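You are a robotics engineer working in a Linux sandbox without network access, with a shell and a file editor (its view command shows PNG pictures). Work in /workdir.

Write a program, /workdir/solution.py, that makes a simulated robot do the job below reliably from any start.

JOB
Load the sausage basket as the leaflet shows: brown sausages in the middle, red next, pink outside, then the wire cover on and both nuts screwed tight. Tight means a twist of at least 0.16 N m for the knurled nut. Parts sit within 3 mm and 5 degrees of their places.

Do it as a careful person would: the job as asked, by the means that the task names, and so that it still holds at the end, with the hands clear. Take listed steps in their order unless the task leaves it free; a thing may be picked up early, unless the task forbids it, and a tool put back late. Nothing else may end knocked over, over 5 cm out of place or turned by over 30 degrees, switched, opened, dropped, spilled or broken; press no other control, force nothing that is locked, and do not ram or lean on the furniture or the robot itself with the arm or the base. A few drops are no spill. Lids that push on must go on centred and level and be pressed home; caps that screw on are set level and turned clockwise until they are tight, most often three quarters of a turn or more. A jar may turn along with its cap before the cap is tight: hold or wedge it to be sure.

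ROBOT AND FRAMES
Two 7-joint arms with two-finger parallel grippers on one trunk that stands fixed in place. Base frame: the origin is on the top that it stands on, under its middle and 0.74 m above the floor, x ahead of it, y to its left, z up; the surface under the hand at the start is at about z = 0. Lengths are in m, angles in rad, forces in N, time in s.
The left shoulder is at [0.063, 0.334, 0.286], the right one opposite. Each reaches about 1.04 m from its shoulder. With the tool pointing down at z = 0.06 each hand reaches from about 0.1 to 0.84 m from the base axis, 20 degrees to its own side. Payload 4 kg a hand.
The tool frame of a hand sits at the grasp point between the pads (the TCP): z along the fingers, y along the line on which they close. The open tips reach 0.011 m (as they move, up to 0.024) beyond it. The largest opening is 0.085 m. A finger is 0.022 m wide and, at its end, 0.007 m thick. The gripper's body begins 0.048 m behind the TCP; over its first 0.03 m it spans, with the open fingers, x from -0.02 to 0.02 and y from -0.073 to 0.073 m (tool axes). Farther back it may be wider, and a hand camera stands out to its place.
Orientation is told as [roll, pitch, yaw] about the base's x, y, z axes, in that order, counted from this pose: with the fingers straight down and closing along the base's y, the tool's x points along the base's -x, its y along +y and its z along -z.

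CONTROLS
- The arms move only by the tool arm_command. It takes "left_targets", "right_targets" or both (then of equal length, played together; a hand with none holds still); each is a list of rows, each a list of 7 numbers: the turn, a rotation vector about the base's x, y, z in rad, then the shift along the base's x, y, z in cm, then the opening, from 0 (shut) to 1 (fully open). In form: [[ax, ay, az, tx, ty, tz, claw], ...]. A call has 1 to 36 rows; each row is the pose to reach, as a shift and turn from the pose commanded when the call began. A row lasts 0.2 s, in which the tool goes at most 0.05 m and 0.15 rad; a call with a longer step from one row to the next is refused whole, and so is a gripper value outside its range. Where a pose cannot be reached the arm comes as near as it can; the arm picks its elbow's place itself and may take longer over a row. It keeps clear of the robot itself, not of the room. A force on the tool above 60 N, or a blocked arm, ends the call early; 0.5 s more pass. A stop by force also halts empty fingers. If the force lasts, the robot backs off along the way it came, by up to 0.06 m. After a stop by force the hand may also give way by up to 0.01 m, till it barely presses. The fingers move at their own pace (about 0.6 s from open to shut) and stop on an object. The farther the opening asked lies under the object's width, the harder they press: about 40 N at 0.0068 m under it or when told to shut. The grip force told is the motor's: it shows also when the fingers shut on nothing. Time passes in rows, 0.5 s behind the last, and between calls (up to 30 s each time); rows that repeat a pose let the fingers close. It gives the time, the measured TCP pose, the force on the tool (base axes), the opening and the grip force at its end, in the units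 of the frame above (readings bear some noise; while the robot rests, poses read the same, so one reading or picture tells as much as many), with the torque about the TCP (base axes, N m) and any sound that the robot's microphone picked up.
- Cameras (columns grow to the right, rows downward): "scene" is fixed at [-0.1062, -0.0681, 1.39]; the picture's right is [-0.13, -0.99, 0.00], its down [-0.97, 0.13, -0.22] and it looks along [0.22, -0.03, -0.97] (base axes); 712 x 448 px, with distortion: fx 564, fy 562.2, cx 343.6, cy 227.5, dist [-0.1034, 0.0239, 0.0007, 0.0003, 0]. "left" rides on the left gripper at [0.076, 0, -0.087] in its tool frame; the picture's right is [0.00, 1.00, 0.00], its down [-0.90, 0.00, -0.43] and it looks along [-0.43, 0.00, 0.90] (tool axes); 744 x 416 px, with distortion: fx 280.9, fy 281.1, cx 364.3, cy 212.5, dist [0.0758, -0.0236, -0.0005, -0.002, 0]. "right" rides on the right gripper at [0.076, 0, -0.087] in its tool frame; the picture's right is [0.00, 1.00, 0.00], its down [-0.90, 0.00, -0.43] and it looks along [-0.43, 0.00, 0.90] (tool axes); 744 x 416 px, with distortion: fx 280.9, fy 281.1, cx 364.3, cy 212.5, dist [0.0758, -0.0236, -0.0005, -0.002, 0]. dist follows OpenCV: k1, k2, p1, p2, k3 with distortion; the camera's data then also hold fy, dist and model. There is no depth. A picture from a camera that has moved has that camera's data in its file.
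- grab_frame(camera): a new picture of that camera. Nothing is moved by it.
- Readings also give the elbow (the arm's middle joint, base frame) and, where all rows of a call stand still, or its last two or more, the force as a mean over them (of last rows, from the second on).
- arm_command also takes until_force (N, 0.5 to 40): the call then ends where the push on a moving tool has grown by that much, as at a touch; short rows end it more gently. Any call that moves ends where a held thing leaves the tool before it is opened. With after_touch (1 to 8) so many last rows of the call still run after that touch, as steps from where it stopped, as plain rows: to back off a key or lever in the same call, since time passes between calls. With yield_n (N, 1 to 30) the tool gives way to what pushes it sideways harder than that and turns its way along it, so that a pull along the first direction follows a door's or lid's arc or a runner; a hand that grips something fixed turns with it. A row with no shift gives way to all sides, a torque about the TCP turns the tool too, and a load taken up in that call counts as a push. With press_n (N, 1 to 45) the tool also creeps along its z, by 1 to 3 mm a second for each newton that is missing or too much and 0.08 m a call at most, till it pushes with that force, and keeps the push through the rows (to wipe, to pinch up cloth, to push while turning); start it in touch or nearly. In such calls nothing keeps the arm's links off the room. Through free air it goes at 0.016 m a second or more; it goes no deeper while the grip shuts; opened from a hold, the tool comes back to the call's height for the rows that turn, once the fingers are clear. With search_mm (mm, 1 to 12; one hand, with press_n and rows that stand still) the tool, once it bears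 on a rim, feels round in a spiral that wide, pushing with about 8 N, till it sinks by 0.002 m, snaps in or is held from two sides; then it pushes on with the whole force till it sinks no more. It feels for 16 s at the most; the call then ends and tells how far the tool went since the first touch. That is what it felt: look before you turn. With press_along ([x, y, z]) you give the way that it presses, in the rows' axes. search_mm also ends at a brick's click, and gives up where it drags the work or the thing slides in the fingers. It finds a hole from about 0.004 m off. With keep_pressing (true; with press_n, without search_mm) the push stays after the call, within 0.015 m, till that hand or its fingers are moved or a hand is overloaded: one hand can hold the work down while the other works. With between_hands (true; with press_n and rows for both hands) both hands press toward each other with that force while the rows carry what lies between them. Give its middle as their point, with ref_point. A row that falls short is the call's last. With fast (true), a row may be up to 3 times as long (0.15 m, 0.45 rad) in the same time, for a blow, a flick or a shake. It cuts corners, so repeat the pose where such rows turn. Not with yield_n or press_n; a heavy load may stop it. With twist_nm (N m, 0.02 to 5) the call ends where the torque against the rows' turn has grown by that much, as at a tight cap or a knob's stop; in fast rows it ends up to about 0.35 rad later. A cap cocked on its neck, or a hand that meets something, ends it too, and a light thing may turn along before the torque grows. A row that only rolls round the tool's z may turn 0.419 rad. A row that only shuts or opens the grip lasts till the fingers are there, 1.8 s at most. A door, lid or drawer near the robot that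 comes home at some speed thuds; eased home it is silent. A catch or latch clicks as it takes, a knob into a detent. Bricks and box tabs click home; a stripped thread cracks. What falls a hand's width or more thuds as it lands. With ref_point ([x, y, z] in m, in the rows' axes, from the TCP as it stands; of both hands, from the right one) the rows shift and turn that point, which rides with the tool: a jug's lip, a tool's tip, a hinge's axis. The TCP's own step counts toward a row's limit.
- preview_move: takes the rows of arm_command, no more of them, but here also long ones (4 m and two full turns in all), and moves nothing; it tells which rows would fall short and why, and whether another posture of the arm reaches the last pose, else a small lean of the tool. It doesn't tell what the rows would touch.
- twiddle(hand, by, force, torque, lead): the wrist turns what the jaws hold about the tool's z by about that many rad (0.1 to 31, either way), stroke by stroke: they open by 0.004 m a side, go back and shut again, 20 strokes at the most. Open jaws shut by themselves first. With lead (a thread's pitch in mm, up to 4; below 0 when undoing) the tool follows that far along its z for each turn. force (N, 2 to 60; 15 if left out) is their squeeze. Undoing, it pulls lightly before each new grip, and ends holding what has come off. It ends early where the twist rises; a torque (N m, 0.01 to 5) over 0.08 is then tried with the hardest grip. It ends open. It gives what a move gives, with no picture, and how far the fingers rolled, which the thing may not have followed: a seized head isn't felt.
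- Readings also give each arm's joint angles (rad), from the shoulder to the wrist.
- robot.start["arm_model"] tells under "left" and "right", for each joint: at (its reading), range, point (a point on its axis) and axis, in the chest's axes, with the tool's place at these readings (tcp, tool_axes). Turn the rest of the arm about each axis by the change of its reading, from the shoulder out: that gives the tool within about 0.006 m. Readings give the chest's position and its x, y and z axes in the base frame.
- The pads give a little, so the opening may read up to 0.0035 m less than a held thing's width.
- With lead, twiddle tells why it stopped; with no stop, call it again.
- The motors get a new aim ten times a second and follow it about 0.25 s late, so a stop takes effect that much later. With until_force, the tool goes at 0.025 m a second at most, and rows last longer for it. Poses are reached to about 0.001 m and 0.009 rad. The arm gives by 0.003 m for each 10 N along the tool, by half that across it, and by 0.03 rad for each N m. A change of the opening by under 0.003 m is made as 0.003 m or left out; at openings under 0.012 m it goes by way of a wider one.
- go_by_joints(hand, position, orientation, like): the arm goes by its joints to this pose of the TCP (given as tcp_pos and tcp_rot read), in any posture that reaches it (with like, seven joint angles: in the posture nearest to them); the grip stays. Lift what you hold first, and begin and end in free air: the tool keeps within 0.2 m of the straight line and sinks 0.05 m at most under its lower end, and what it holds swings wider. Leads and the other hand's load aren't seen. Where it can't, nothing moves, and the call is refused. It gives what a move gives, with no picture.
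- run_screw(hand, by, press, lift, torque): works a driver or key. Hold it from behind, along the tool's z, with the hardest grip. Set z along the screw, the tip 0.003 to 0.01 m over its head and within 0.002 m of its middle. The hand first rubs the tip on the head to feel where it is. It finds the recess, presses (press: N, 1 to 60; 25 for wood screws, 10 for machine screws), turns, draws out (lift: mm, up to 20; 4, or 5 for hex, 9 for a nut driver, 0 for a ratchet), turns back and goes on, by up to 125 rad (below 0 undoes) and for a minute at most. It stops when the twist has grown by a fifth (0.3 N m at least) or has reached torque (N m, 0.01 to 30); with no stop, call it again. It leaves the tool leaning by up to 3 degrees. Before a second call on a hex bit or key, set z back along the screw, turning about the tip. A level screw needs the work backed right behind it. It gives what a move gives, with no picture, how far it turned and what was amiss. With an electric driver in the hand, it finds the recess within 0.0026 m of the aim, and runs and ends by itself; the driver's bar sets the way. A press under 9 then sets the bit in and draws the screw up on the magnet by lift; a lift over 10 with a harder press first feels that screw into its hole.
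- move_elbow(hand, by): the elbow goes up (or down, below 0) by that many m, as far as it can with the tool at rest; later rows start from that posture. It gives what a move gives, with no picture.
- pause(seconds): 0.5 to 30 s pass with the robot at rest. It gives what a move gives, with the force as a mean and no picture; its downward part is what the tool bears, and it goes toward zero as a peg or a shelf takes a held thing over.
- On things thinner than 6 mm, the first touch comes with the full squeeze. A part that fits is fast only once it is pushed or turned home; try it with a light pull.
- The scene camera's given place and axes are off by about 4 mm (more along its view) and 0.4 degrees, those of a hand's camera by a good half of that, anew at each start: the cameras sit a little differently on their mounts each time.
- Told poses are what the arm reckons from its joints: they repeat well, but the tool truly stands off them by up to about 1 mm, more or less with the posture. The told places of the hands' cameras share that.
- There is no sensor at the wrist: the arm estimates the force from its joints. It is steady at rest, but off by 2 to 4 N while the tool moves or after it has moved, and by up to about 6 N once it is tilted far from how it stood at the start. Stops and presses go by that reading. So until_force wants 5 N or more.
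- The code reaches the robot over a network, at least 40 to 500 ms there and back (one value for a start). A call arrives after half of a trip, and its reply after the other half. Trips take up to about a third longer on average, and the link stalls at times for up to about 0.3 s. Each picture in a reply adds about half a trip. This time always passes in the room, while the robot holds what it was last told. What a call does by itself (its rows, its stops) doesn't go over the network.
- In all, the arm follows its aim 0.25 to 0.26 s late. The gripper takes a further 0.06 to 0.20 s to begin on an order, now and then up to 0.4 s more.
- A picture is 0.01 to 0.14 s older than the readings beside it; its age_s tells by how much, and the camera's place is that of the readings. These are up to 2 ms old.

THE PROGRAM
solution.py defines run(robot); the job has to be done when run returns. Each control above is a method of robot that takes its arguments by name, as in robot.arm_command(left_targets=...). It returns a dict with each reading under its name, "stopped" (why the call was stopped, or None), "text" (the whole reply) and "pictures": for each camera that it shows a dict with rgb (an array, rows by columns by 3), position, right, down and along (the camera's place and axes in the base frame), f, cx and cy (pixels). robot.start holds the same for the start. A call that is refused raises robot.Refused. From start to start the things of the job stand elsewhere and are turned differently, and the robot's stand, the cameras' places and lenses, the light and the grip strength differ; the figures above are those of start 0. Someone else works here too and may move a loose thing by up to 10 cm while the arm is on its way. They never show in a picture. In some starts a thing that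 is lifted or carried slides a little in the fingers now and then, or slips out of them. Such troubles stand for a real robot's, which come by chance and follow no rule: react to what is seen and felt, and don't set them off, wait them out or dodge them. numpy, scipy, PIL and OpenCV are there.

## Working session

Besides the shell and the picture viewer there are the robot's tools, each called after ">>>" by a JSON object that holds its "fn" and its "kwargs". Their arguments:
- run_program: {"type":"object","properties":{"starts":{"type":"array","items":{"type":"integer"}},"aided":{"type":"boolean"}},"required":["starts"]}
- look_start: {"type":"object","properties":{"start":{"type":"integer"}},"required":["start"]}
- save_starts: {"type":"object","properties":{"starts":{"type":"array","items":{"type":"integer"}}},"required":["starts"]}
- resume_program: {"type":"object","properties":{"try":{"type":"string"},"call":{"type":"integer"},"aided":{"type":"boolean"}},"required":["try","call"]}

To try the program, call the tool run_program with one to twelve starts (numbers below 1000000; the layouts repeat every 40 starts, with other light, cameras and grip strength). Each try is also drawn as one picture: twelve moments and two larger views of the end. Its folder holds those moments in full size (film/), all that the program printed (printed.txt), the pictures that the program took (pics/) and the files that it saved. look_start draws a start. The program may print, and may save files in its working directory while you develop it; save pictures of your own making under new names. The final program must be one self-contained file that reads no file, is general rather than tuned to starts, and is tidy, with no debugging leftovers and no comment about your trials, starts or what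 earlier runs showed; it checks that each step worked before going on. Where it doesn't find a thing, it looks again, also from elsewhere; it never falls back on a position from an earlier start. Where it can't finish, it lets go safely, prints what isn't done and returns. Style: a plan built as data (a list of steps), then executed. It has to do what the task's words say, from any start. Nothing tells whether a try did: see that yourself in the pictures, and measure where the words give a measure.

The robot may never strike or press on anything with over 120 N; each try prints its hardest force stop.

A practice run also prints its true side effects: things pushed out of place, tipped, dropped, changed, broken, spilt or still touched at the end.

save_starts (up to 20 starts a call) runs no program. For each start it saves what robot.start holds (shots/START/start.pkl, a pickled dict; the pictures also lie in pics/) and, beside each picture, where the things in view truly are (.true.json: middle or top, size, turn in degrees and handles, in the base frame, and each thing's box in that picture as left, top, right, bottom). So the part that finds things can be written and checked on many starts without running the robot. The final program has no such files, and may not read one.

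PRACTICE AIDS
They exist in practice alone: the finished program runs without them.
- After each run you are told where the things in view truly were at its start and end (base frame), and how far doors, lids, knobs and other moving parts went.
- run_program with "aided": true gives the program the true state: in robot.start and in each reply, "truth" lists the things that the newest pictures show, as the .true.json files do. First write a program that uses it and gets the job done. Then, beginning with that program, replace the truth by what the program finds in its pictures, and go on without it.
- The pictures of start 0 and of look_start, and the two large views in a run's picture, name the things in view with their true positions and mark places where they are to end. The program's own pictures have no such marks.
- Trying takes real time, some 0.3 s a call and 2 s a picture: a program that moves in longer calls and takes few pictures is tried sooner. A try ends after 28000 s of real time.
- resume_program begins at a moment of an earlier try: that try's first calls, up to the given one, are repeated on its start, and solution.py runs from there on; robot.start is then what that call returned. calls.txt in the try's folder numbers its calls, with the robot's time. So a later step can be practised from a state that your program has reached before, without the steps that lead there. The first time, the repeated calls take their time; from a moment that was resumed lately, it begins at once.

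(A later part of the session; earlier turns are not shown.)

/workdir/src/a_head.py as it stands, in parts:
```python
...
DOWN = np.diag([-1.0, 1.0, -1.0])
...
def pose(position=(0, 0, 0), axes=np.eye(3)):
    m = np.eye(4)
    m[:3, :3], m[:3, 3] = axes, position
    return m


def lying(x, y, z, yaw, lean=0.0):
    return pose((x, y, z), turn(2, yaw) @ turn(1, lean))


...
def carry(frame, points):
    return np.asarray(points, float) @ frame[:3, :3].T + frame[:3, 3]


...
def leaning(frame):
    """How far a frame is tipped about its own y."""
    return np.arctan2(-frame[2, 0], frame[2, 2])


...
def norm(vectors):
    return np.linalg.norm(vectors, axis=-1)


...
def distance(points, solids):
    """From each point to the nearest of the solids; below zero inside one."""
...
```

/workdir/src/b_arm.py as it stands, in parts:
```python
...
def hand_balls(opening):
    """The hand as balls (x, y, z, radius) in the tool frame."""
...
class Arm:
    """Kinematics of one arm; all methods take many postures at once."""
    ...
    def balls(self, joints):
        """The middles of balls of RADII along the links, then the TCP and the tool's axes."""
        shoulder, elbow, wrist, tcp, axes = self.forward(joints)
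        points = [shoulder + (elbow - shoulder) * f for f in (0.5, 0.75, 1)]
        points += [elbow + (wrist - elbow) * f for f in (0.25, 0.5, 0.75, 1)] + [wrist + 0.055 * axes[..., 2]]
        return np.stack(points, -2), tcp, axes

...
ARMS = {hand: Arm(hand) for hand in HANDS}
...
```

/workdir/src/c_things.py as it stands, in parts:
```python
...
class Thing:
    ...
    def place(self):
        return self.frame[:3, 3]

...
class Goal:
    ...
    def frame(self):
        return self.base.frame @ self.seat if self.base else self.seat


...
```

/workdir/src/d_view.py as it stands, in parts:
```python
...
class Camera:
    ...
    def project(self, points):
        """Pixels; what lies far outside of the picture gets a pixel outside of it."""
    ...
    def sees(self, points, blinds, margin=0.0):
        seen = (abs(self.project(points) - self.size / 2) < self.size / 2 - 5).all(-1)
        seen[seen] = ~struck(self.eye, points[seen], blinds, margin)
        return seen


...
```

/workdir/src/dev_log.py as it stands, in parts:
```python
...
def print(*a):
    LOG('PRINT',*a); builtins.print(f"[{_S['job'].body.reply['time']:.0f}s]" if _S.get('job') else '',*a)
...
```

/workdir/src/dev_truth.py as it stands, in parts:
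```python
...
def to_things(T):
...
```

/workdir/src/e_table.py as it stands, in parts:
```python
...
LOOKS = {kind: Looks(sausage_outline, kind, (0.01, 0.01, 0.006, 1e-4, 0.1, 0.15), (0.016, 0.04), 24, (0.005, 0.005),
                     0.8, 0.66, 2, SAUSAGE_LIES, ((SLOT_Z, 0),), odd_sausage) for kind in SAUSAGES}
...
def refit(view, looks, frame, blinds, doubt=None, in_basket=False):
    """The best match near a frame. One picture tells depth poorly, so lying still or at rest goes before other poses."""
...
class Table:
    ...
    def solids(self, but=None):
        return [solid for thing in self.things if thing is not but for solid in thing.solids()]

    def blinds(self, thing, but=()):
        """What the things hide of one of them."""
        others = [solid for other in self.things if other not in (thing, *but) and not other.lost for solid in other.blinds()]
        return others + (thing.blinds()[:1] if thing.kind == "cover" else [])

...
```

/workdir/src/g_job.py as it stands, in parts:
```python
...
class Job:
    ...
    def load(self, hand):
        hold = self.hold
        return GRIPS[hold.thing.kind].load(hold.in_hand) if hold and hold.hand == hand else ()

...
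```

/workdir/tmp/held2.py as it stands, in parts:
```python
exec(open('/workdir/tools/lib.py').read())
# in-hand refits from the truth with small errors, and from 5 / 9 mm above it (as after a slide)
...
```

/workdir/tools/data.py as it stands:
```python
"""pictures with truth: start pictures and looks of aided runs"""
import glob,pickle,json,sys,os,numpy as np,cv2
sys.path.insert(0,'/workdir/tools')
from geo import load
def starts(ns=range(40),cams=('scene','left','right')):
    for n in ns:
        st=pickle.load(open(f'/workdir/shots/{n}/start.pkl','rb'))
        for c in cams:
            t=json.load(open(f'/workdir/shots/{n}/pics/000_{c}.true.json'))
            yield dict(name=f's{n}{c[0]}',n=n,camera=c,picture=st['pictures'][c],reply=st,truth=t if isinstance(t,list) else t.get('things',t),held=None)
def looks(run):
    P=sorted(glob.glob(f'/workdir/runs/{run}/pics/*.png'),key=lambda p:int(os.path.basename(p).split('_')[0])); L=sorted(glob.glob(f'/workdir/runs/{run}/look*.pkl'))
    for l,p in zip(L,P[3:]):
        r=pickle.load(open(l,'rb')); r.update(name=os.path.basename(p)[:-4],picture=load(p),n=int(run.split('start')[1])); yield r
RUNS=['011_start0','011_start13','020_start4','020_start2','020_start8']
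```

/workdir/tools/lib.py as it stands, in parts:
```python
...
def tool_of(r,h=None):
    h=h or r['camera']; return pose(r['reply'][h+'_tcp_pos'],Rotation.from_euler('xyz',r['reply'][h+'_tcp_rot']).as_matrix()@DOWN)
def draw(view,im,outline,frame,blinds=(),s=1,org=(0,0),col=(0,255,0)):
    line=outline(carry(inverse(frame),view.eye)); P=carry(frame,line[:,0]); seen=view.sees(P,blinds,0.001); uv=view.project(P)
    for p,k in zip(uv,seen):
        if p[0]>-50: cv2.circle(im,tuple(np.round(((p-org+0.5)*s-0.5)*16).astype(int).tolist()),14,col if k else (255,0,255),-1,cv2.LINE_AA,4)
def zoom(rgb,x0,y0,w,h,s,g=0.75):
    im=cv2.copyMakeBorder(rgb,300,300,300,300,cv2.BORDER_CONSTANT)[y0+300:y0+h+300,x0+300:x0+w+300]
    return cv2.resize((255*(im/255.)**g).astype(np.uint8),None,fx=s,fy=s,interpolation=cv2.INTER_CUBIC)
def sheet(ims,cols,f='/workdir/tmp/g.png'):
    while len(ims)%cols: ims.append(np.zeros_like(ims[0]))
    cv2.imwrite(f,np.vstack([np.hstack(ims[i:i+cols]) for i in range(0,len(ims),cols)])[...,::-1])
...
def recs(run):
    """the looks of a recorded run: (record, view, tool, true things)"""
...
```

>>> {"fn": "run_program", "kwargs": {"starts": [1,22,25], "aided": true}}

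```text
start 1: the program ran to its end; ended at 972 s after 280 calls; force stops 0; side effects: none; picture: runs/030_start1/film.png
truly, at the start (base frame, m): sausage basket middle [0.254, -0.169, 0.026], turned -90.0 degrees; pork sausage middle [0.421, 0.091, 0.012], turned 133.0 degrees; chorizo sausage middle [0.131, 0.159, 0.012], turned -35.0 degrees; beef sausage middle [0.216, 0.044, 0.02], turned 72.0 degrees; beef sausage middle [0.316, -0.417, 0.02], turned 1.0 degrees; chorizo sausage middle [0.256, -0.413, 0.02], turned -4.0 degrees; pork sausage middle [0.196, -0.409, 0.02], turned -9.0 degrees; wire cover middle [0.395, -0.187, 0.022], turned -89.0 degrees; knurled nut middle [0.44, -0.02, 0.008], turned -85.0 degrees; knurled nut middle [0.441, -0.434, 0.008], turned 85.0 degrees; leaflet middle [0.6, -0.126, 0.133], turned -88.0 degrees; meat board middle [0.256, -0.413, 0.004], turned -94.0 degrees; courgette slice middle [0.406, 0.228, 0.022], turned -130.0 degrees; meat board middle [0.246, 0.077, 0.004], turned -76.0 degrees; corn wheel middle [0.33, 0.228, 0.023], turned 110.0 degrees; corn wheel middle [0.406, 0.303, 0.023], turned -170.0 degrees
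truly, at the end (base frame, m): sausage basket middle [0.254, -0.169, 0.026], turned -90.0 degrees; pork sausage middle [0.421, 0.091, 0.012], turned 133.0 degrees; chorizo sausage middle [0.131, 0.159, 0.012], turned -35.0 degrees; beef sausage middle [0.215, 0.044, 0.02], turned 72.0 degrees; beef sausage middle [0.316, -0.417, 0.02], turned 1.0 degrees; chorizo sausage middle [0.256, -0.413, 0.02], turned -4.0 degrees; pork sausage middle [0.196, -0.409, 0.02], turned -9.0 degrees; wire cover middle [0.395, -0.187, 0.022], turned -89.0 degrees; knurled nut middle [0.349, -0.018, 0.008], turned 96.0 degrees; knurled nut middle [0.441, -0.434, 0.008], turned 85.0 degrees
[68s] relay nut
[104s] the nut is not where it was
[108s] relay nut
[135s] the nut is not where it was
[140s] relay nut
[166s] the nut is not where it was
[170s] relay nut
[197s] the nut is not where it was
[201s] relay nut
[229s] the nut is not where it was
[236s] relay nut
[260s] the nut is not where it was
[275s] the nut is not where it was
[289s] relay nut
[333s] stopped in row 4 (right hand): the held thing left the tool; the commanded pose is now the measured one
[334s] the nut is not in the fingers
[348s] the nut is not where it was
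[348s] relay nut
[381s] set_down nut
[402s] relay nut
[444s] set_down nut
[455s] stopped (right hand): the held thing left the tool; the commanded pose is now the measured one
[456s] the nut is not in the fingers
[488s] relay nut
[524s] the nut is not where it was
[524s] relay nut
[558s] the nut is not where it was
[558s] relay nut
[608s] set_down nut
[630s] relay nut
[656s] set_down nut
[681s] relay nut
[720s] set_down nut
[743s] relay nut
[768s] stopped in row 4 (left hand): the held thing left the tool; the commanded pose is now the measured one
[769s] the nut is not in the fingers
[788s] the nut is not where it was
[788s] relay nut
[822s] set_down nut
[846s] relay nut
[884s] the nut is not where it was
[888s] relay nut
[939s] set_down nut
[972s] looks 55 cpu 475

start 22: the program crashed; ended at 116 s after 36 calls; force stops 0; side effects: none; picture: runs/030_start22/film.png
truly, at the start (base frame, m): sausage basket middle [0.214, -0.026, 0.026], turned -98.0 degrees; pork sausage middle [0.429, 0.283, 0.017], turned 48.0 degrees; chorizo sausage middle [0.21, 0.249, 0.017], turned -99.0 degrees; beef sausage middle [0.317, 0.248, 0.02], turned -3.0 degrees; beef sausage middle [0.302, -0.278, 0.02], turned 2.0 degrees; chorizo sausage middle [0.242, -0.275, 0.02], turned -3.0 degrees; pork sausage middle [0.018, -0.154, 0.012], turned -36.0 degrees; wire cover middle [0.365, -0.02, 0.022], turned -90.0 degrees; knurled nut middle [0.186, 0.18, 0.008], turned -96.0 degrees; knurled nut middle [0.375, -0.306, 0.008], turned -166.0 degrees; leaflet middle [0.555, -0.091, 0.133], turned -88.0 degrees; meat board middle [0.242, -0.275, 0.004], turned -93.0 degrees; meat board middle [0.317, 0.248, 0.004], turned -93.0 degrees; courgette slice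 middle [0.356, 0.378, 0.022], turned -130.0 degrees; corn wheel middle [0.28, 0.378, 0.023], turned 110.0 degrees; corn wheel middle [0.356, 0.453, 0.023], turned -170.0 degrees
truly, at the end (base frame, m): sausage basket middle [0.214, -0.026, 0.026], turned -98.0 degrees; pork sausage middle [0.429, 0.283, 0.017], turned 48.0 degrees; chorizo sausage middle [0.21, 0.249, 0.018], turned -100.0 degrees; beef sausage middle [0.317, 0.248, 0.02], turned -3.0 degrees; beef sausage middle [0.302, -0.278, 0.02], turned 2.0 degrees; chorizo sausage middle [0.242, -0.275, 0.02], turned -3.0 degrees; pork sausage middle [0.018, -0.154, 0.012], turned -36.0 degrees; wire cover middle [0.365, -0.02, 0.022], turned -90.0 degrees; knurled nut middle [0.195, 0.227, 0.012], turned 76.0 degrees; knurled nut middle [0.375, -0.306, 0.008], turned -166.0 degrees; meat board middle [0.317, 0.248, 0.004], turned -93.0 degrees; leaflet middle [0.555, -0.091, 0.133], turned -88.0 degrees; corn wheel middle [0.28, 0.378, 0.023], turned 110.0 degrees; courgette slice middle [0.356, 0.378, 0.022], turned -130.0 degrees; onion slice middle [0.204, 0.378, 0.02], turned -10.0 degrees; corn wheel middle [0.356, 0.453, 0.023], turned -170.0 degrees
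[116s] relay nut
[116s] no hand gets at the nut
[116s] relay nut
[116s] no hand gets at the nut
[116s] relay nut
[116s] no hand gets at the nut
[116s] relay nut
[116s] no hand gets at the nut
[116s] relay nut
[116s] no hand gets at the nut
[116s] relay nut
[116s] no hand gets at the nut
[116s] looks 8 cpu 235
Traceback (most recent call last):
  File "solution.py", line 1773, in run
    try: _run(_Robot(robot))
         ~~~~^^^^^^^^^^^^^^^
  File "solution.py", line 1786, in _run
    way=job.transfer([n],goals); hand=way[0]; job.take(*way)
                                      ~~~^^^
TypeError: 'NoneType' object is not subscriptable

start 25: the program ran to its end; ended at 1353 s after 341 calls; force stops 0; side effects: none; picture: runs/030_start25/film.png
truly, at the start (base frame, m): sausage basket middle [0.24, -0.573, 0.026], turned -85.0 degrees; pork sausage middle [0.44, -0.274, 0.012], turned 119.0 degrees; chorizo sausage middle [0.209, -0.382, 0.02], turned -110.0 degrees; beef sausage middle [0.299, -0.334, 0.02], turned -1.0 degrees; beef sausage middle [0.291, -0.839, 0.02], turned 5.0 degrees; chorizo sausage middle [0.231, -0.84, 0.02], turned 0.0 degrees; pork sausage middle [0.119, -0.812, 0.016], turned 44.0 degrees; wire cover middle [0.416, -0.616, 0.022], turned -84.0 degrees; knurled nut middle [0.29, -0.235, 0.008], turned -92.0 degrees; knurled nut middle [0.469, -0.819, 0.008], turned 57.0 degrees; corn wheel middle [0.406, -0.097, 0.023], turned -170.0 degrees; leaflet middle [0.601, -0.576, 0.133], turned -89.0 degrees; onion slice middle [0.406, -0.022, 0.02], turned 150.0 degrees; courgette slice middle [0.406, -0.172, 0.022], turned -130.0 degrees; onion slice middle [0.33, -0.097, 0.02], turned 70.0 degrees; courgette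 slice middle [0.33, -0.022, 0.022], turned 30.0 degrees
truly, at the end (base frame, m): sausage basket middle [0.24, -0.573, 0.026], turned -85.0 degrees; pork sausage middle [0.44, -0.274, 0.012], turned 119.0 degrees; chorizo sausage middle [0.209, -0.382, 0.02], turned -110.0 degrees; beef sausage middle [0.299, -0.334, 0.02], turned -1.0 degrees; beef sausage middle [0.291, -0.839, 0.02], turned 5.0 degrees; chorizo sausage middle [0.231, -0.84, 0.02], turned 0.0 degrees; pork sausage middle [0.119, -0.812, 0.016], turned 44.0 degrees; wire cover middle [0.416, -0.616, 0.022], turned -84.0 degrees; knurled nut middle [0.29, -0.235, 0.008], turned -92.0 degrees; knurled nut middle [0.323, -0.485, 0.01], turned 74.0 degrees
[66s] relay nut
[96s] the nut is not in the fingers
[119s] relay nut
[149s] set_down nut
[176s] relay nut
[224s] set_down nut
[265s] relay nut
[314s] something is in the fingers' way at the nut
[317s] relay nut
[357s] something is in the fingers' way at the nut
[360s] relay nut
[400s] something is in the fingers' way at the nut
[402s] relay nut
[442s] something is in the fingers' way at the nut
[445s] relay nut
[484s] something is in the fingers' way at the nut
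[487s] relay nut
[527s] something is in the fingers' way at the nut
[542s] something is in the fingers' way at the nut
[545s] relay nut
[585s] something is in the fingers' way at the nut
[588s] relay nut
[628s] something is in the fingers' way at the nut
[631s] relay nut
[672s] something is in the fingers' way at the nut
[674s] relay nut
[715s] something is in the fingers' way at the nut
[717s] relay nut
[757s] something is in the fingers' way at the nut
[760s] relay nut
[800s] something is in the fingers' way at the nut
[815s] something is in the fingers' way at the nut
[818s] relay nut
[858s] something is in the fingers' way at the nut
[861s] relay nut
[900s] something is in the fingers' way at the nut
[903s] relay nut
[944s] something is in the fingers' way at the nut
[946s] relay nut
[985s] something is in the fingers' way at the nut
[988s] relay nut
[1027s] something is in the fingers' way at the nut
[1030s] relay nut
[1071s] something is in the fingers' way at the nut
[1086s] something is in the fingers' way at the nut
[1088s] relay nut
[1128s] something is in the fingers' way at the nut
[1131s] relay nut
[1170s] something is in the fingers' way at the nut
[1172s] relay nut
[1214s] something is in the fingers' way at the nut
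[1217s] relay nut
[1259s] something is in the fingers' way at the nut
[1261s] relay nut
[1302s] something is in the fingers' way at the nut
[1305s] relay nut
[1345s] something is in the fingers' way at the nut
[1353s] looks 73 cpu 1175
```

```bash
cd /workdir; export OMP_NUM_THREADS=1; f(){ grep -v "withdraw\|relay nut\|set_down\|stop arm" $1 | sed 's/array//g; s/ miss\[\]//; s/ba([^)]*)//; s/co([^)]*)//; s/[][(]//g; s/  */ /g' | cut -c1-170; }; f runs/030_start1/log.txt | sed -n '4,140p'; echo; f runs/030_start25/log.txt | sed -n '4,52p'
cat > tmp/nutv.py <<'E'
exec(open('/workdir/tools/lib.py').read())
ims=[]; L=LOOKS['nut']
for spec in sys.argv[1:]:
  run,a,b=spec.split(':')
  for r in recs(run):
    if not int(a)<=r['i']<=int(b) or r['camera']=='scene': continue
    v=None; things=to_things(r['truth'])[0]
    for t in things:
        if t.kind=='nut' and t.place[2]<0.03 and 10<t.tilt:
            v=v or r['view'](); d=norm(t.place-v.eye); bl=r['bl']+[s for u in things if u is not t for s in u.blinds()]
            if d<0.5 and v.sees(t.place[None],r['bl'])[0]:
                m=refit(v,L,lying(*(t.place+(.002,-.001,0))[:2],.01,0),bl)
                p=v.project(t.place[None])[0].astype(int); w=int(.026*281/d); s=150/(2*w); im=zoom(r['picture']['rgb'],*(p-w),2*w,2*w,s,0.8); im=cv2.resize(im,(150,150)); draw(v,im,nut_outline,m.frame,bl,s,p-w)
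                cv2.putText(im,f"{r['i']} d{d:.2f} t{t.tilt:.0f} z{t.place[2]*1000:.0f}",(2,14),0,0.42,(255,0,0),1); cv2.putText(im,f"a{m.agreement:.2f} l{np.degrees(leaning(m.frame)):.0f} z{(m.frame[2,3])*1000:.0f}",(2,144),0,0.45,(255,0,0),1); ims+=[im]
print(len(ims)); sheet(ims[:56],8)
E
python tmp/nutv.py 030_start1:1:55 030_start25:1:18 030_start22:1:9
```

```text
 look2 l t43 z0.29 
 look3 l t49 z0.13 nu-0.1,0.5,-0.1) 
 look4 l t53 z0.05 nu-0.2,0.5,-0.1) 
 lower short 0.2
take left nut open 0.0248 F 32.7 cost 0.0 pitch -0.0
 LOSE nut 440. -19.2 110.3
 look5 l t68 z0.32 
== found t 68 known 440.4, -433.7, 8. ), 0), 444. , -35.3, 11.9), 90) true 445., -36., 13.), 90), 441., -434., 8.), 0)
 look6 r t104 z0.10 nu2.7,-3.6,-0.8)
PRINT the nut is not where it was
== found t 108 known 440.4, -433.7, 8. ), 0), 447.7, -39.6, 12.2), 90) true 445., -36., 13.), 90), 441., -434., 8.), 0)
 look7 r t135 z0.10 nu1.1,-0.8,-1.4)
PRINT the nut is not where it was
== found t 140 known 440.4, -433.7, 8. ), 0), 446.1, -36.8, 11.6), 90) true 445., -36., 13.), 90), 441., -434., 8.), 0)
 look8 r t166 z0.10 nu2.5,-3.1,-0.8)
PRINT the nut is not where it was
== found t 170 known 440.4, -433.7, 8. ), 0), 447.5, -39.1, 12.2), 90) true 445., -36., 13.), 90), 441., -434., 8.), 0)
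 look9 r t197 z0.10 nu0.0,0.2,-1.0)
PRINT the nut is not where it was
== found t 201 known 440.4, -433.7, 8. ), 0), 445. , -35.8, 12. ), 90) true 445., -36., 13.), 90), 441., -434., 8.), 0)
 LOSE nut 445. -35.8 12. 
 look10 r t229 z0.11 nu0.4,-17.7,6.7)
 LOSE nut 445. -35.8 12. 
PRINT the nut is not where it was
== found t 236 known 440.4, -433.7, 8. ), 0), 445.4, -53.7, 19.7), 90) true 445., -36., 13.), 90), 441., -434., 8.), 0)
 LOSE nut 445.4 -53.7 19.7
 look11 r t260 z0.14 nu-0.1,0.1,-1.1)
 LOSE nut 445.4 -53.7 19.7
PRINT the nut is not where it was
 look12 r t271 z0.12 nu-0.1,0.1,-1.1)
 LOSE nut 444.9 -35.9 11.9
 look13 r t275 z0.05 miss'nut' 
PRINT the nut is not where it was
 look14 r t289 z0.30 
== found t 289 known 441.2, -433.4, 8.1), 0), 444. , -35.3, 12.2), 90) true 445., -36., 13.), 90), 441., -434., 8.), 0)
 look15 r t320 z0.11 nu-0.5,0.3,-0.8)
 look16 r t324 z0.05 nu-0.5,0.2,-1.1)
 lower short 0.4
PRINT stopped in row 4 right hand): the held thing left the tool; the commanded pose is now the measured one
 LOSE nut 444.4 -36.1 39.8
PRINT the nut is not in the fingers
 look17 r t342 z0.30 co ba
== found t 342 known 442.6, -434.6, 8.1), 0), 415.5, 23.3, 7.9), 0) true 
 look18 r t348 z0.13 co ba pi nu
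PRINT the nut is not where it was
== found t 348 known 442.6, -434.6, 8.1), 0), 416. , 24.8, 8.2), 180) true 
 look19 r t366 z0.11 co ba pi nu
 look20 r t370 z0.05 co ba pi
 lower short -0.4
take right nut open 0.0243 F 32.6 cost 1.0 pitch 0.72
 held a 0.76 s 1.0 -0.3 -0. -0.6 0.0
 look21 r t388 z0.11 nu*0.2,-1.0,2.1)
 SLID -1.5 0.4 1.9 tilt 90
 lower short 4.2
 look22 r t402 z0.11 nu0.3,-0.4,-1.1)
== relayed t 402 known 442.6, -434.6, 8.1), 0), 351.3, -8.4, 11.9), 90) true 351., -8., 13.), 90), 441., -434., 8.), 0)
== found t 402 known 442.6, -434.6, 8.1), 0), 351.3, -8.4, 11.9), 90) true 351., -8., 13.), 90), 441., -434., 8.), 0)
 look23 r t429 z0.12 nu0.3,-0.4,-1.1)
 look24 r t433 z0.05 nu1.1,-0.8,-0.8)
 lower short -0.8
take right nut open 0.0248 F 32.9 cost 0.7 pitch 0.83
 stop go_by_joints stopped right hand): the held thing left the tool; the commanded pose
PRINT stopped right hand): the held thing left the tool; the commanded pose is now the measured one
 LOSE nut 334.1 38.7 92.8
PRINT the nut is not in the fingers
 look25 r t463 z0.30 
== found t 463 known 442.6, -434.6, 8.1), 0), 317.6, -17.6, 7.9), 0) true 317., -18., 8.), 0), 441., -434., 8.), 0)
 look26 r t468 z0.13 nu0.1,-0.6,-0.2)
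 look27 r t470 z0.06 nu-0.2,-0.6,-0.1)
 lower short -0.5
take right nut open 0.0248 F 32.6 cost 0.1 pitch -0.0
 LOSE nut 320.5 -27.6 113.9
 look28 r t488 z0.29 
== found t 488 known 442.6, -434.6, 8.1), 0), 307. , 16.4, 12. ), 90) true 306., 14., 13.), 151), 441., -434., 8.), 0)
 LOSE nut 307. 16.4 12. 
 look29 l t524 z0.12 nu-9.4,-4.2,5.1)
 LOSE nut 307. 16.4 12. 
PRINT the nut is not where it was
== found t 524 known 442.6, -434.6, 8.1), 0), 296.6, 9.8, 18.1), 49) true 306., 14., 13.), 151), 441., -434., 8.), 0)
 look30 l t558 z0.14 nu-5.6,0.3,5.4)
PRINT the nut is not where it was
== found t 558 known 442.6, -434.6, 8.1), 0), 300.4, 14.3, 18.4), 49) true 306., 14., 13.), 151), 441., -434., 8.), 0)
 look31 l t593 z0.14 nu-1.6,0.6,5.3)
 look32 l t597 z0.07 nu-3.0,3.7,-2.8)
 lower short -0.2
take left nut open 0.0248 F 33.0 cost 0.2 pitch 0.64
 held a 0.67 s 1.0 -1.2 -0.1 0.1 -0.0
 look33 l t618 z0.11 nu*0.3,0.7,-5.9)
 SLID 5.3 -0.2 -3.3 tilt 158
 lower short 0.3
 look34 l t630 z0.11 co ba nu
== relayed t 630 known 442.6, -434.6, 8.1), 0), 347.4, -21.9, 8.1), -180) true 
== found t 630 known 442.6, -434.6, 8.1), 0), 347.4, -21.9, 8.1), -180) true 
 look35 l t641 z0.10 co ba nu
 look36 l t645 z0.05 co ba nu
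 lower short 0.5
take left nut open 0.024 F 32.6 cost 0.6 pitch -0.72
 held a 0.57 s 1.0 -0.2 0. -0. 0.0
 look37 l t668 z0.11 pi0.0,0.8,-0.4,-0.6°) nu*0.1,0.1,-0.2)
 lower short 2.4
 look38 l t681 z0.11 pi0.0,0.3,-0.3,-0.7°)
== relayed t 681 known 441.5, -434.3, 8.1), 0), 349.1, -24.9, 12.4), 90) true 350., -20., 12.), 90), 441., -434., 8.), 0)
== found t 681 known 441.5, -434.3, 8.1), 0), 349.1, -24.9, 12.4), 90) true 350., -20., 12.), 90), 441., -434., 8.), 0)
 look39 l t703 z0.11 nu-0.8,-4.3,0.4)
 look40 l t708 z0.05 
 lower short 0.3
take left nut open 0.0243 F 32.3 cost 0.9 pitch 0.7
 held a 0.81 s 1.0 -0.1 0.1 -0.2 0.0
 look41 l t731 z0.11 nu*-0.1,-0.3,-4.4)
 SLID 2.8 0.1 -3.1 tilt 179
 lower short 1.7
 look42 l t743 z0.11 nu-0.5,-0.3,0.1)
== relayed t 743 known 441.5, -434.3, 8.1), 0), 349.5, -20.3, 8.1), -180) true 350., -20., 8.), 180), 441., -434., 8.), 0)
== found t 743 known 441.5, -434.3, 8.1), 0), 349.5, -20.3, 8.1), -180) true 350., -20., 8.), 180), 441., -434., 8.), 0)
 look43 l t755 z0.09 pi0.1,-0.5,-0.4,-1.4°)
 look44 l t759 z0.05 nu-0.4,-0.6,0.2)
 lower short 0.1
PRINT stopped in row 4 left hand): the held thing left the tool; the commanded pose is now the measured one
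 LOSE nut 348.9 -20.8 36. 
PRINT the nut is not in the fingers
 look45 l t778 z0.32 
 look46 l t788 z0.12 nu-1.5,0.0,-0.1)
PRINT the nut is not where it was
== found t 788 known 441.5, -434.3, 8.1), 0), 350.5, -15. , 7.9), -180) true 352., -15., 8.), 180), 441., -434., 8.), 0)
 look47 l t807 z0.10 pi0.2,-0.0,-0.4,-0.6°) nu-0.6,-0.3,-0.1)
 look48 l t811 z0.05 nu-1.0,-0.3,-0.0)
 lower short 0.1
take left nut open 0.0248 F 33.3 cost 0.5 pitch -0.72
 held a 0.53 s 1.0 -0.6 0.1 0. 0.0
 look49 l t834 z0.11 pi-0.0,1.1,-0.1,-0.4°) nu*0.0,-0.7,-0.3)
 lower short 2.9
 look50 l t846 z0.11 pi0.1,0.8,0.0,-0.5°)
== relayed t 846 known 441.5, -434.3, 8.1), 0), 395.9, -25.4, 12.3), 90) true 396., -20., 12.), 90), 441., -434., 8.), 0)
== found t 846 known 441.5, -434.3, 8.1), 0), 395.9, -25.4, 12.3), 90) true 396., -20., 12.), 90), 441., -434., 8.), 0)
 look51 r t884 z0.11 pi-0.3,0.3,0.1,-0.5°) nu-0.1,-0.7,-0.1)
PRINT the nut is not where it was
== found t 888 known 441.5, -434.3, 8.1), 0), 395.9, -20.7, 11.9), 90) true 396., -20., 12.), 90), 441., -434., 8.), 0)

 look2 r t49 z0.13 nu1.8,0.1,-0.1)
 look3 r t51 z0.06 nu2.0,-0.3,-0.1)
 lower short -0.2
take right nut open 0.0249 F 34.1 cost 0.1 pitch 0.15
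 LOSE nut 481. -813. 109.7
 look4 r t66 z0.30 
== found t 66 known 289.7, -235.2, 8. ), 0), 546.2, -876. , 8.1), 180) true 290., -235., 8.), 0), 543., -876., 8.), 180)
 look5 r t87 z0.10 nu3.4,-0.6,0.0)
 look6 r t89 z0.05
 lower short 0.4
 LOSE nut 546.1 -877.1 8. 
PRINT the nut is not in the fingers
 look7 r t108 z0.32 miss'nut' 
 look8 r t119 z0.30 
== found t 119 known 290.4, -233.8, 7.9), 0), 627.3, -883.5, 8.1), 180) true 290., -235., 8.), 0), 625., -884., 8.), 180)
 look9 r t137 z0.12 nu1.9,0.1,0.1)
 look10 r t140 z0.05 nu2.0,-0.6,0.1)
 lower short 0.1
take right nut open 0.0243 F 33.9 cost 1.2 pitch 0.56
 held a 0.78 s 1.0 -0.3 -0.1 -1. -0.0
 look11 r t165 z0.09 nu*0.6,0.6,-0.9)
 lower short 11.9
 LOSE nut 390.8 -440.1 21.5
 look12 r t176 z0.10 nu1.2,1.0,0.5)
== relayed t 176 known 290.4, -233.8, 7.9), 0), 395.2, -450. , 10.5), 49) true 290., -235., 8.), 0), 394., -451., 10.), 41)
== found t 176 known 290.4, -233.8, 7.9), 0), 395.2, -450. , 10.5), 49) true 290., -235., 8.), 0), 394., -451., 10.), 41)
 look13 r t212 z0.13 nu1.2,1.0,0.5)
 look14 r t215 z0.06 nu1.0,-0.5,0.6)
 lower short -0.4
take right nut open 0.0249 F 34.3 cost 0.4 pitch 0.64
 held a 0.94 s 1.0 0.4 -0.1 0. -0.0
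 look15 r t231 z0.11 nu*0.4,-1.1,-0.7)
 lower short 2.9
 look16 r t242 z0.11 nu0.5,0.7,-0.2)
== relayed t 242 known 290.4, -233.8, 7.9), 0), 329.5, -467.3, 7.8), 0) true 290., -235., 8.), 0), 329., -468., 8.), 0)
== found t 242 known 290.4, -233.8, 7.9), 0), 329.5, -467.3, 7.8), 0) true 290., -235., 8.), 0), 329., -468., 8.), 0)
 look17 r t248 z0.13 nu0.7,0.6,-0.2)
 look18 r t250 z0.05 nu0.6,0.3,-0.1)
 lower short 0.2
take right nut open 0.0243 F 33.5 cost 0.1 pitch 0.3
 LOSE nut 327.4 -482. 112.5
 look19 r t265 z0.28 
== found t 265 known 290.4, -233.8, 7.9), 0), 323.7, -483.2, 10.4), 49) true 290., -235., 8.), 0), 323., -485., 10.), 40)
 look20 r t306 z0.13 nu1.8,1.8,0.4)
 look21 r t309 z0.06 nu1.7,2.0,0.4)
 lower short 12.5
PRINT something is in the fingers' way at the nut
== found t 317 known 290.4, -233.8, 7.9), 0), 324.7, -483. , 10.4), 49) true 290., -235., 8.), 0), 323., -485., 10.), 40)
 look22 r t348 z0.13 nu1.8,1.7,0.4)
43
```

View /workdir/tmp/g.png

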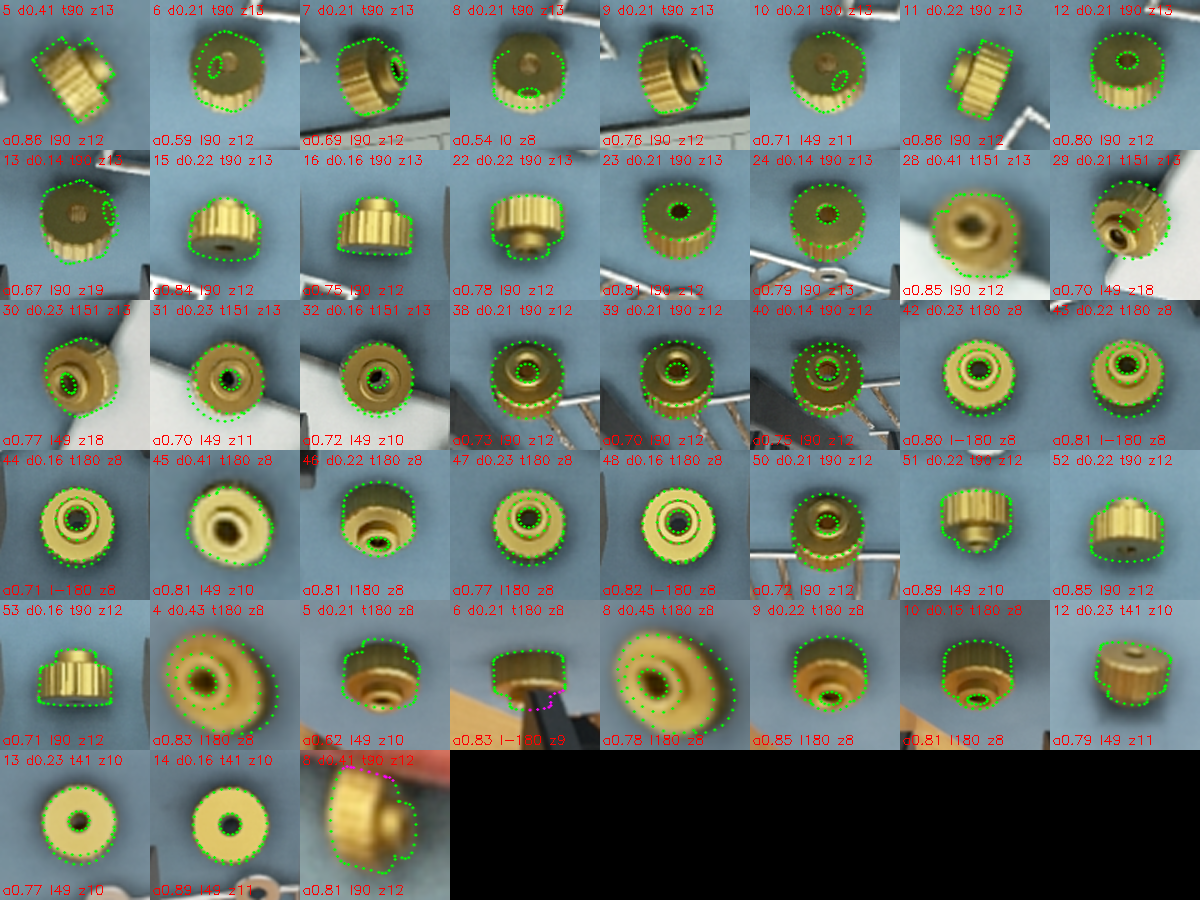

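```bash
cd /workdir; export OMP_NUM_THREADS=1; cat tmp/calls.py; for a in "030_start1 16 17" "030_start1 24 25" "030_start1 44 45" "030_start25 6 7"; do echo "== $a"; python tmp/calls.py $a | cut -c1-200 | head -9; done
python - <<'E'
exec(open('/workdir/tools/lib.py').read())
for run,i,dz in (('030_start25',21,0.028-0.0125),('030_start25',11,None)):
  R=pickle.load(open(f'/workdir/runs/{run}/rec.pkl','rb')); n=0
  for j,(name,k,rep) in enumerate(R[1:],1):
    if name=='grab_frame':
        n+=1
        if n==i: truth=rep['truth']; h=k['camera']; j0=j
  rep=next(r[2] for r in R[j0:] if r[2].get('stopped')); T=tool_of(dict(reply=rep),h); B=hand_balls(rep[h+'_opening']); P=carry(T,B[:,:3])
  print(run,i,'pitch',leaning(T@pose(axes=DOWN)),T[:3,3]*1000,rep[h+'_ft_force'],rep[h+'_moment'])
  g=P[:,2]-B[:,3]; print(' table',g.min()*1000,B[g.argmin()]*1000)
  for t in to_things(truth)[0]:
    g=distance(P,t.solids())-B[:,3]
    if g.min()<0.02: print(' ',t.kind,round(g.min()*1000,1),B[g.argmin()]*1000)
  print(' links',(ARMS[h].balls(np.array(rep[h+'_joint angles']))[0][:,2]-Arm.RADII)*1000)
E
```

```text
import pickle,sys,numpy as np
np.set_printoptions(precision=4,suppress=True,linewidth=220)
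R=pickle.load(open(f'/workdir/runs/{sys.argv[1]}/rec.pkl','rb')); a,b=int(sys.argv[2]),int(sys.argv[3]); n=0
for i,(name,k,rep) in enumerate(R[1:],1):
    if name=='grab_frame': n+=1
    if not a<=n<b: continue
    if isinstance(rep,str): print(i,name,'REFUSED',rep[:150]); continue
    if name=='grab_frame': print(i,'look',n); continue
    h=k.get('hand') or ('left' if 'left_targets' in k else 'right' if 'right_targets' in k else h)
    rows=k.get(h+'_targets'); s=f"{len(rows)}x{np.array(rows[-1])}" if rows else ''
    print(i,name[:7],h[0],s,{x:y for x,y in k.items() if x in('until_force','twist_nm')} or '',f"t{rep['time']:.1f}",np.array(rep[h+'_tcp_pos']),'F',np.array(rep[h+'_ft_force']).round(0),'o',rep[h+'_opening'],'STOP '+rep['stopped'][-60:] if rep['stopped'] else '')
== 030_start1 16 17
73 look 16
74 arm_com r 2x[-0.     -0.     -0.0384 -0.0643 -0.0322 -0.0285  0.4706]  t326.7 [ 0.4488 -0.0525  0.0531] F [-2.  0.  3.] o 0.04 
75 arm_com r 10x[ 0.      0.      0.      0.      0.     -2.8     0.4706] {'until_force': 8} t329.5 [ 0.4484 -0.0523  0.0253] F [-1. -0.  4.] o 0.04 
76 arm_com r 1x[0. 0. 0. 0. 0. 0. 0.]  t330.9 [ 0.4484 -0.0523  0.0253] F [-1. -0.  4.] o 0.0248 
77 arm_com r 4x[0.  0.  0.  0.  0.  2.8 0. ]  t332.7 [ 0.4486 -0.0525  0.0531] F [-1. -1.  1.] o 0.0 STOP ng left the tool; the commanded pose is now the measured one
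78 arm_com r 1x[0.     0.     0.     0.     0.     0.     0.4706]  t334.1 [ 0.4485 -0.0526  0.0529] F [-1. -1.  1.] o 0.04 
79 arm_com r 3x[ 0.      0.      0.     -0.01   -0.01    2.48    0.4706]  t335.5 [ 0.4485 -0.0526  0.0781] F [-0. -1. -1.] o 0.04 
80 arm_com r 4x[ 0.      0.      0.      1.2153 -4.7251  4.71    0.4706]  t337.1 [ 0.4603 -0.0997  0.1247] F [-2. -0.  2.] o 0.04 
81 go_by_j r   t341.6 [ 0.434  -0.0172  0.3043] F [-2. -1.  1.] o 0.04 
== 030_start1 24 25
111 look 24
112 arm_com r 2x[ 0.0004  0.0003 -0.0001  0.08   -0.0376  0.0339  0.4706]  t436.9 [0.3432 0.0031 0.055 ] F [-2. -1.  2.] o 0.0405 
113 arm_com r 10x[ 0.      0.      0.      0.      0.     -2.8     0.4706] {'until_force': 8} t439.7 [0.3428 0.0028 0.0269] F [-3. -2.  2.] o 0.0405 
114 arm_com r 1x[0. 0. 0. 0. 0. 0. 0.]  t441.1 [0.3427 0.003  0.0272] F [-3. -2.  2.] o 0.0248 
115 arm_com r 4x[0.  0.  0.  0.  0.  2.8 0. ]  t442.7 [0.343  0.0024 0.0557] F [-2. -2. -0.] o 0.0248 
116 arm_com r 5x[ 0.      0.      0.     -2.6264  3.3184  6.192   0.    ]  t444.5 [0.3167 0.0366 0.1179] F [ 0. -2. -0.] o 0.0248 
117 go_by_j r   t448.3 [0.3243 0.0198 0.1805] F [-2. -1. -1.] o 0.0248 
118 go_by_j r   t454.9 [0.329  0.0496 0.1103] F [ 0. -3. -0.] o 0.0 STOP ng left the tool; the commanded pose is now the measured one
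119 arm_com r 1x[0.     0.     0.     0.     0.     0.     0.4706]  t456.3 [0.3291 0.0496 0.1106] F [ 0. -3. -0.] o 0.04 
== 030_start1 44 45
209 look 44
210 arm_com l 2x[-0.0009  0.0002  0.     -0.0037 -0.0255  0.0035  0.4706]  t761.7 [ 0.3555 -0.0062  0.0511] F [-2. -0. -0.] o 0.0405 
211 arm_com l 10x[ 0.      0.      0.      0.      0.     -2.8     0.4706] {'until_force': 8} t764.5 [ 0.3558 -0.0062  0.0234] F [0. 1. 0.] o 0.0405 
212 arm_com l 1x[0. 0. 0. 0. 0. 0. 0.]  t765.9 [ 0.3557 -0.0062  0.0236] F [0. 1. 1.] o 0.024 
213 arm_com l 4x[0.  0.  0.  0.  0.  2.8 0. ]  t767.5 [ 0.3551 -0.0065  0.0514] F [-1.  1. -3.] o 0.0 STOP ng left the tool; the commanded pose is now the measured one
214 arm_com l 1x[0.     0.     0.     0.     0.     0.     0.4706]  t769.0 [ 0.3552 -0.0065  0.0512] F [-1.  1. -3.] o 0.04 
215 arm_com l 3x[0.     0.     0.     0.01   0.     2.48   0.4706]  t770.4 [ 0.355  -0.0061  0.0765] F [-0.  1. -3.] o 0.04 
216 arm_com l 5x[0.     0.     0.     2.7238 6.2728 4.88   0.4706]  t772.3 [0.3825 0.057  0.1253] F [-2. -1. -1.] o 0.04 
217 go_by_j l   t775.9 [0.3119 0.046  0.1765] F [-2.  1. -0.] o 0.04 
== 030_start25 6 7
25 look 6
26 arm_com r 2x[0.     0.     0.     0.     0.     0.     0.4706]  t91.4 [ 0.5352 -0.8701  0.0523] F [ 2. -3. -2.] o 0.0395 
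27 arm_com r 10x[ 0.      0.      0.      0.      0.     -2.8     0.4706] {'until_force': 8} t93.9 [ 0.5349 -0.8705  0.0252] F [ 2. -1. -1.] o 0.0395 
28 arm_com r 1x[0. 0. 0. 0. 0. 0. 0.]  t95.1 [ 0.5348 -0.8706  0.0262] F [ 1. -1.  2.] o 0.0 
29 arm_com r 1x[0.     0.     0.     0.     0.     0.     0.4706]  t96.2 [ 0.5346 -0.8701  0.0252] F [ 1. -2.  1.] o 0.0395 
30 arm_com r 3x[-0.0001 -0.0034 -0.0039 -0.0189 -0.0172  2.544   0.4706]  t97.4 [ 0.5346 -0.87    0.0502] F [ 0. -2. -2.] o 0.0401 
31 arm_com r 6x[ 0.      0.     -0.     -6.6999  3.8916  7.48    0.4706]  t99.1 [ 0.4673 -0.8306  0.1248] F [ 0. -1. -1.] o 0.0401 
32 go_by_j r   t103.4 [ 0.5152 -0.5094  0.161 ] F [-0. -2. -3.] o 0.0401 
33 go_by_j r   t105.8 [ 0.3805 -0.2234  0.2545] F [-1.  0.  1.] o 0.0401 
030_start25 21 pitch -0.2980035083866564 [ 325.6 -490.4   42.4] [-0.9, -0.2, 0.8] [-0.21, -0.11, -0.15]
 table 18.769925393770322 [  7.   -23.75  18.27   4.  ]
  basket 1.7 [ 7.   23.75 18.27  4.  ]
  cover 15.4 [  7.   -23.75  18.27   4.  ]
  nut 9.3 [ 7.   23.75 18.27  4.  ]
 links [406.62 486.99 557.35 505.13 437.91 365.69 276.48 237.9 ]
030_start25 11 pitch 0.9560037694152992 [ 394.  -457.8   33.3] [-1.0, 0.8, 4.5] [-0.53, -0.12, -0.22]
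 table 12.183513975451056 [ -7.   -15.65  19.7    4.  ]
  cover 14.9 [   0.    0. -110.   42.]
  nut -25.8 [  0.   0. -72.  30.]
 links [327.75 368.68 399.6  355.06 295.51 230.96 149.42 131.72]
```

```bash
cd /workdir; ls; ls src; wc -l src/*; cat b.sh build.sh; ls runs | tail -30
```

```text
b.sh
build.sh
pics
runs
shots
solution.py
src
src_bak4
src_bak5
start0
tmp
tools
a_head.py
b_arm.py
c_things.py
d_view.py
dev_log.py
dev_table.py
dev_truth.py
e_table.py
exp3.py
exp4.py
exp5.py
exp6.py
exp7.py
exp8.py
f_body.py
g_job.py
kin0.py
old
    110 src/a_head.py
    179 src/b_arm.py
    193 src/c_things.py
    273 src/d_view.py
     65 src/dev_log.py
     43 src/dev_table.py
     13 src/dev_truth.py
    337 src/e_table.py
     20 src/exp3.py
     22 src/exp4.py
     20 src/exp5.py
     18 src/exp6.py
     20 src/exp7.py
     25 src/exp8.py
     97 src/f_body.py
    508 src/g_job.py
     37 src/kin0.py
      0 src/old
   1980 total
#!/bin/bash
cd /workdir; ./build.sh a_head b_arm c_things d_view e_table f_body g_job dev_truth dev_log && python -c "import solution"
#!/bin/bash
cd /workdir/src; for f in "$@"; do cat $f.py; done > ../solution.py
015_start13
016_start13
017_start13
018_start13
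019_start13
020_start2
020_start4
020_start8
021_start8
022_start8
023_start8
024_start4
025_start0
026_start0
026_start23
026_start4
027_start0
027_start23
027_start4
028_start13
028_start2
028_start29
028_start36
028_start37
028_start8
029_start0
029_start13
030_start1
030_start22
030_start25wc: src/old: Is a directory
```

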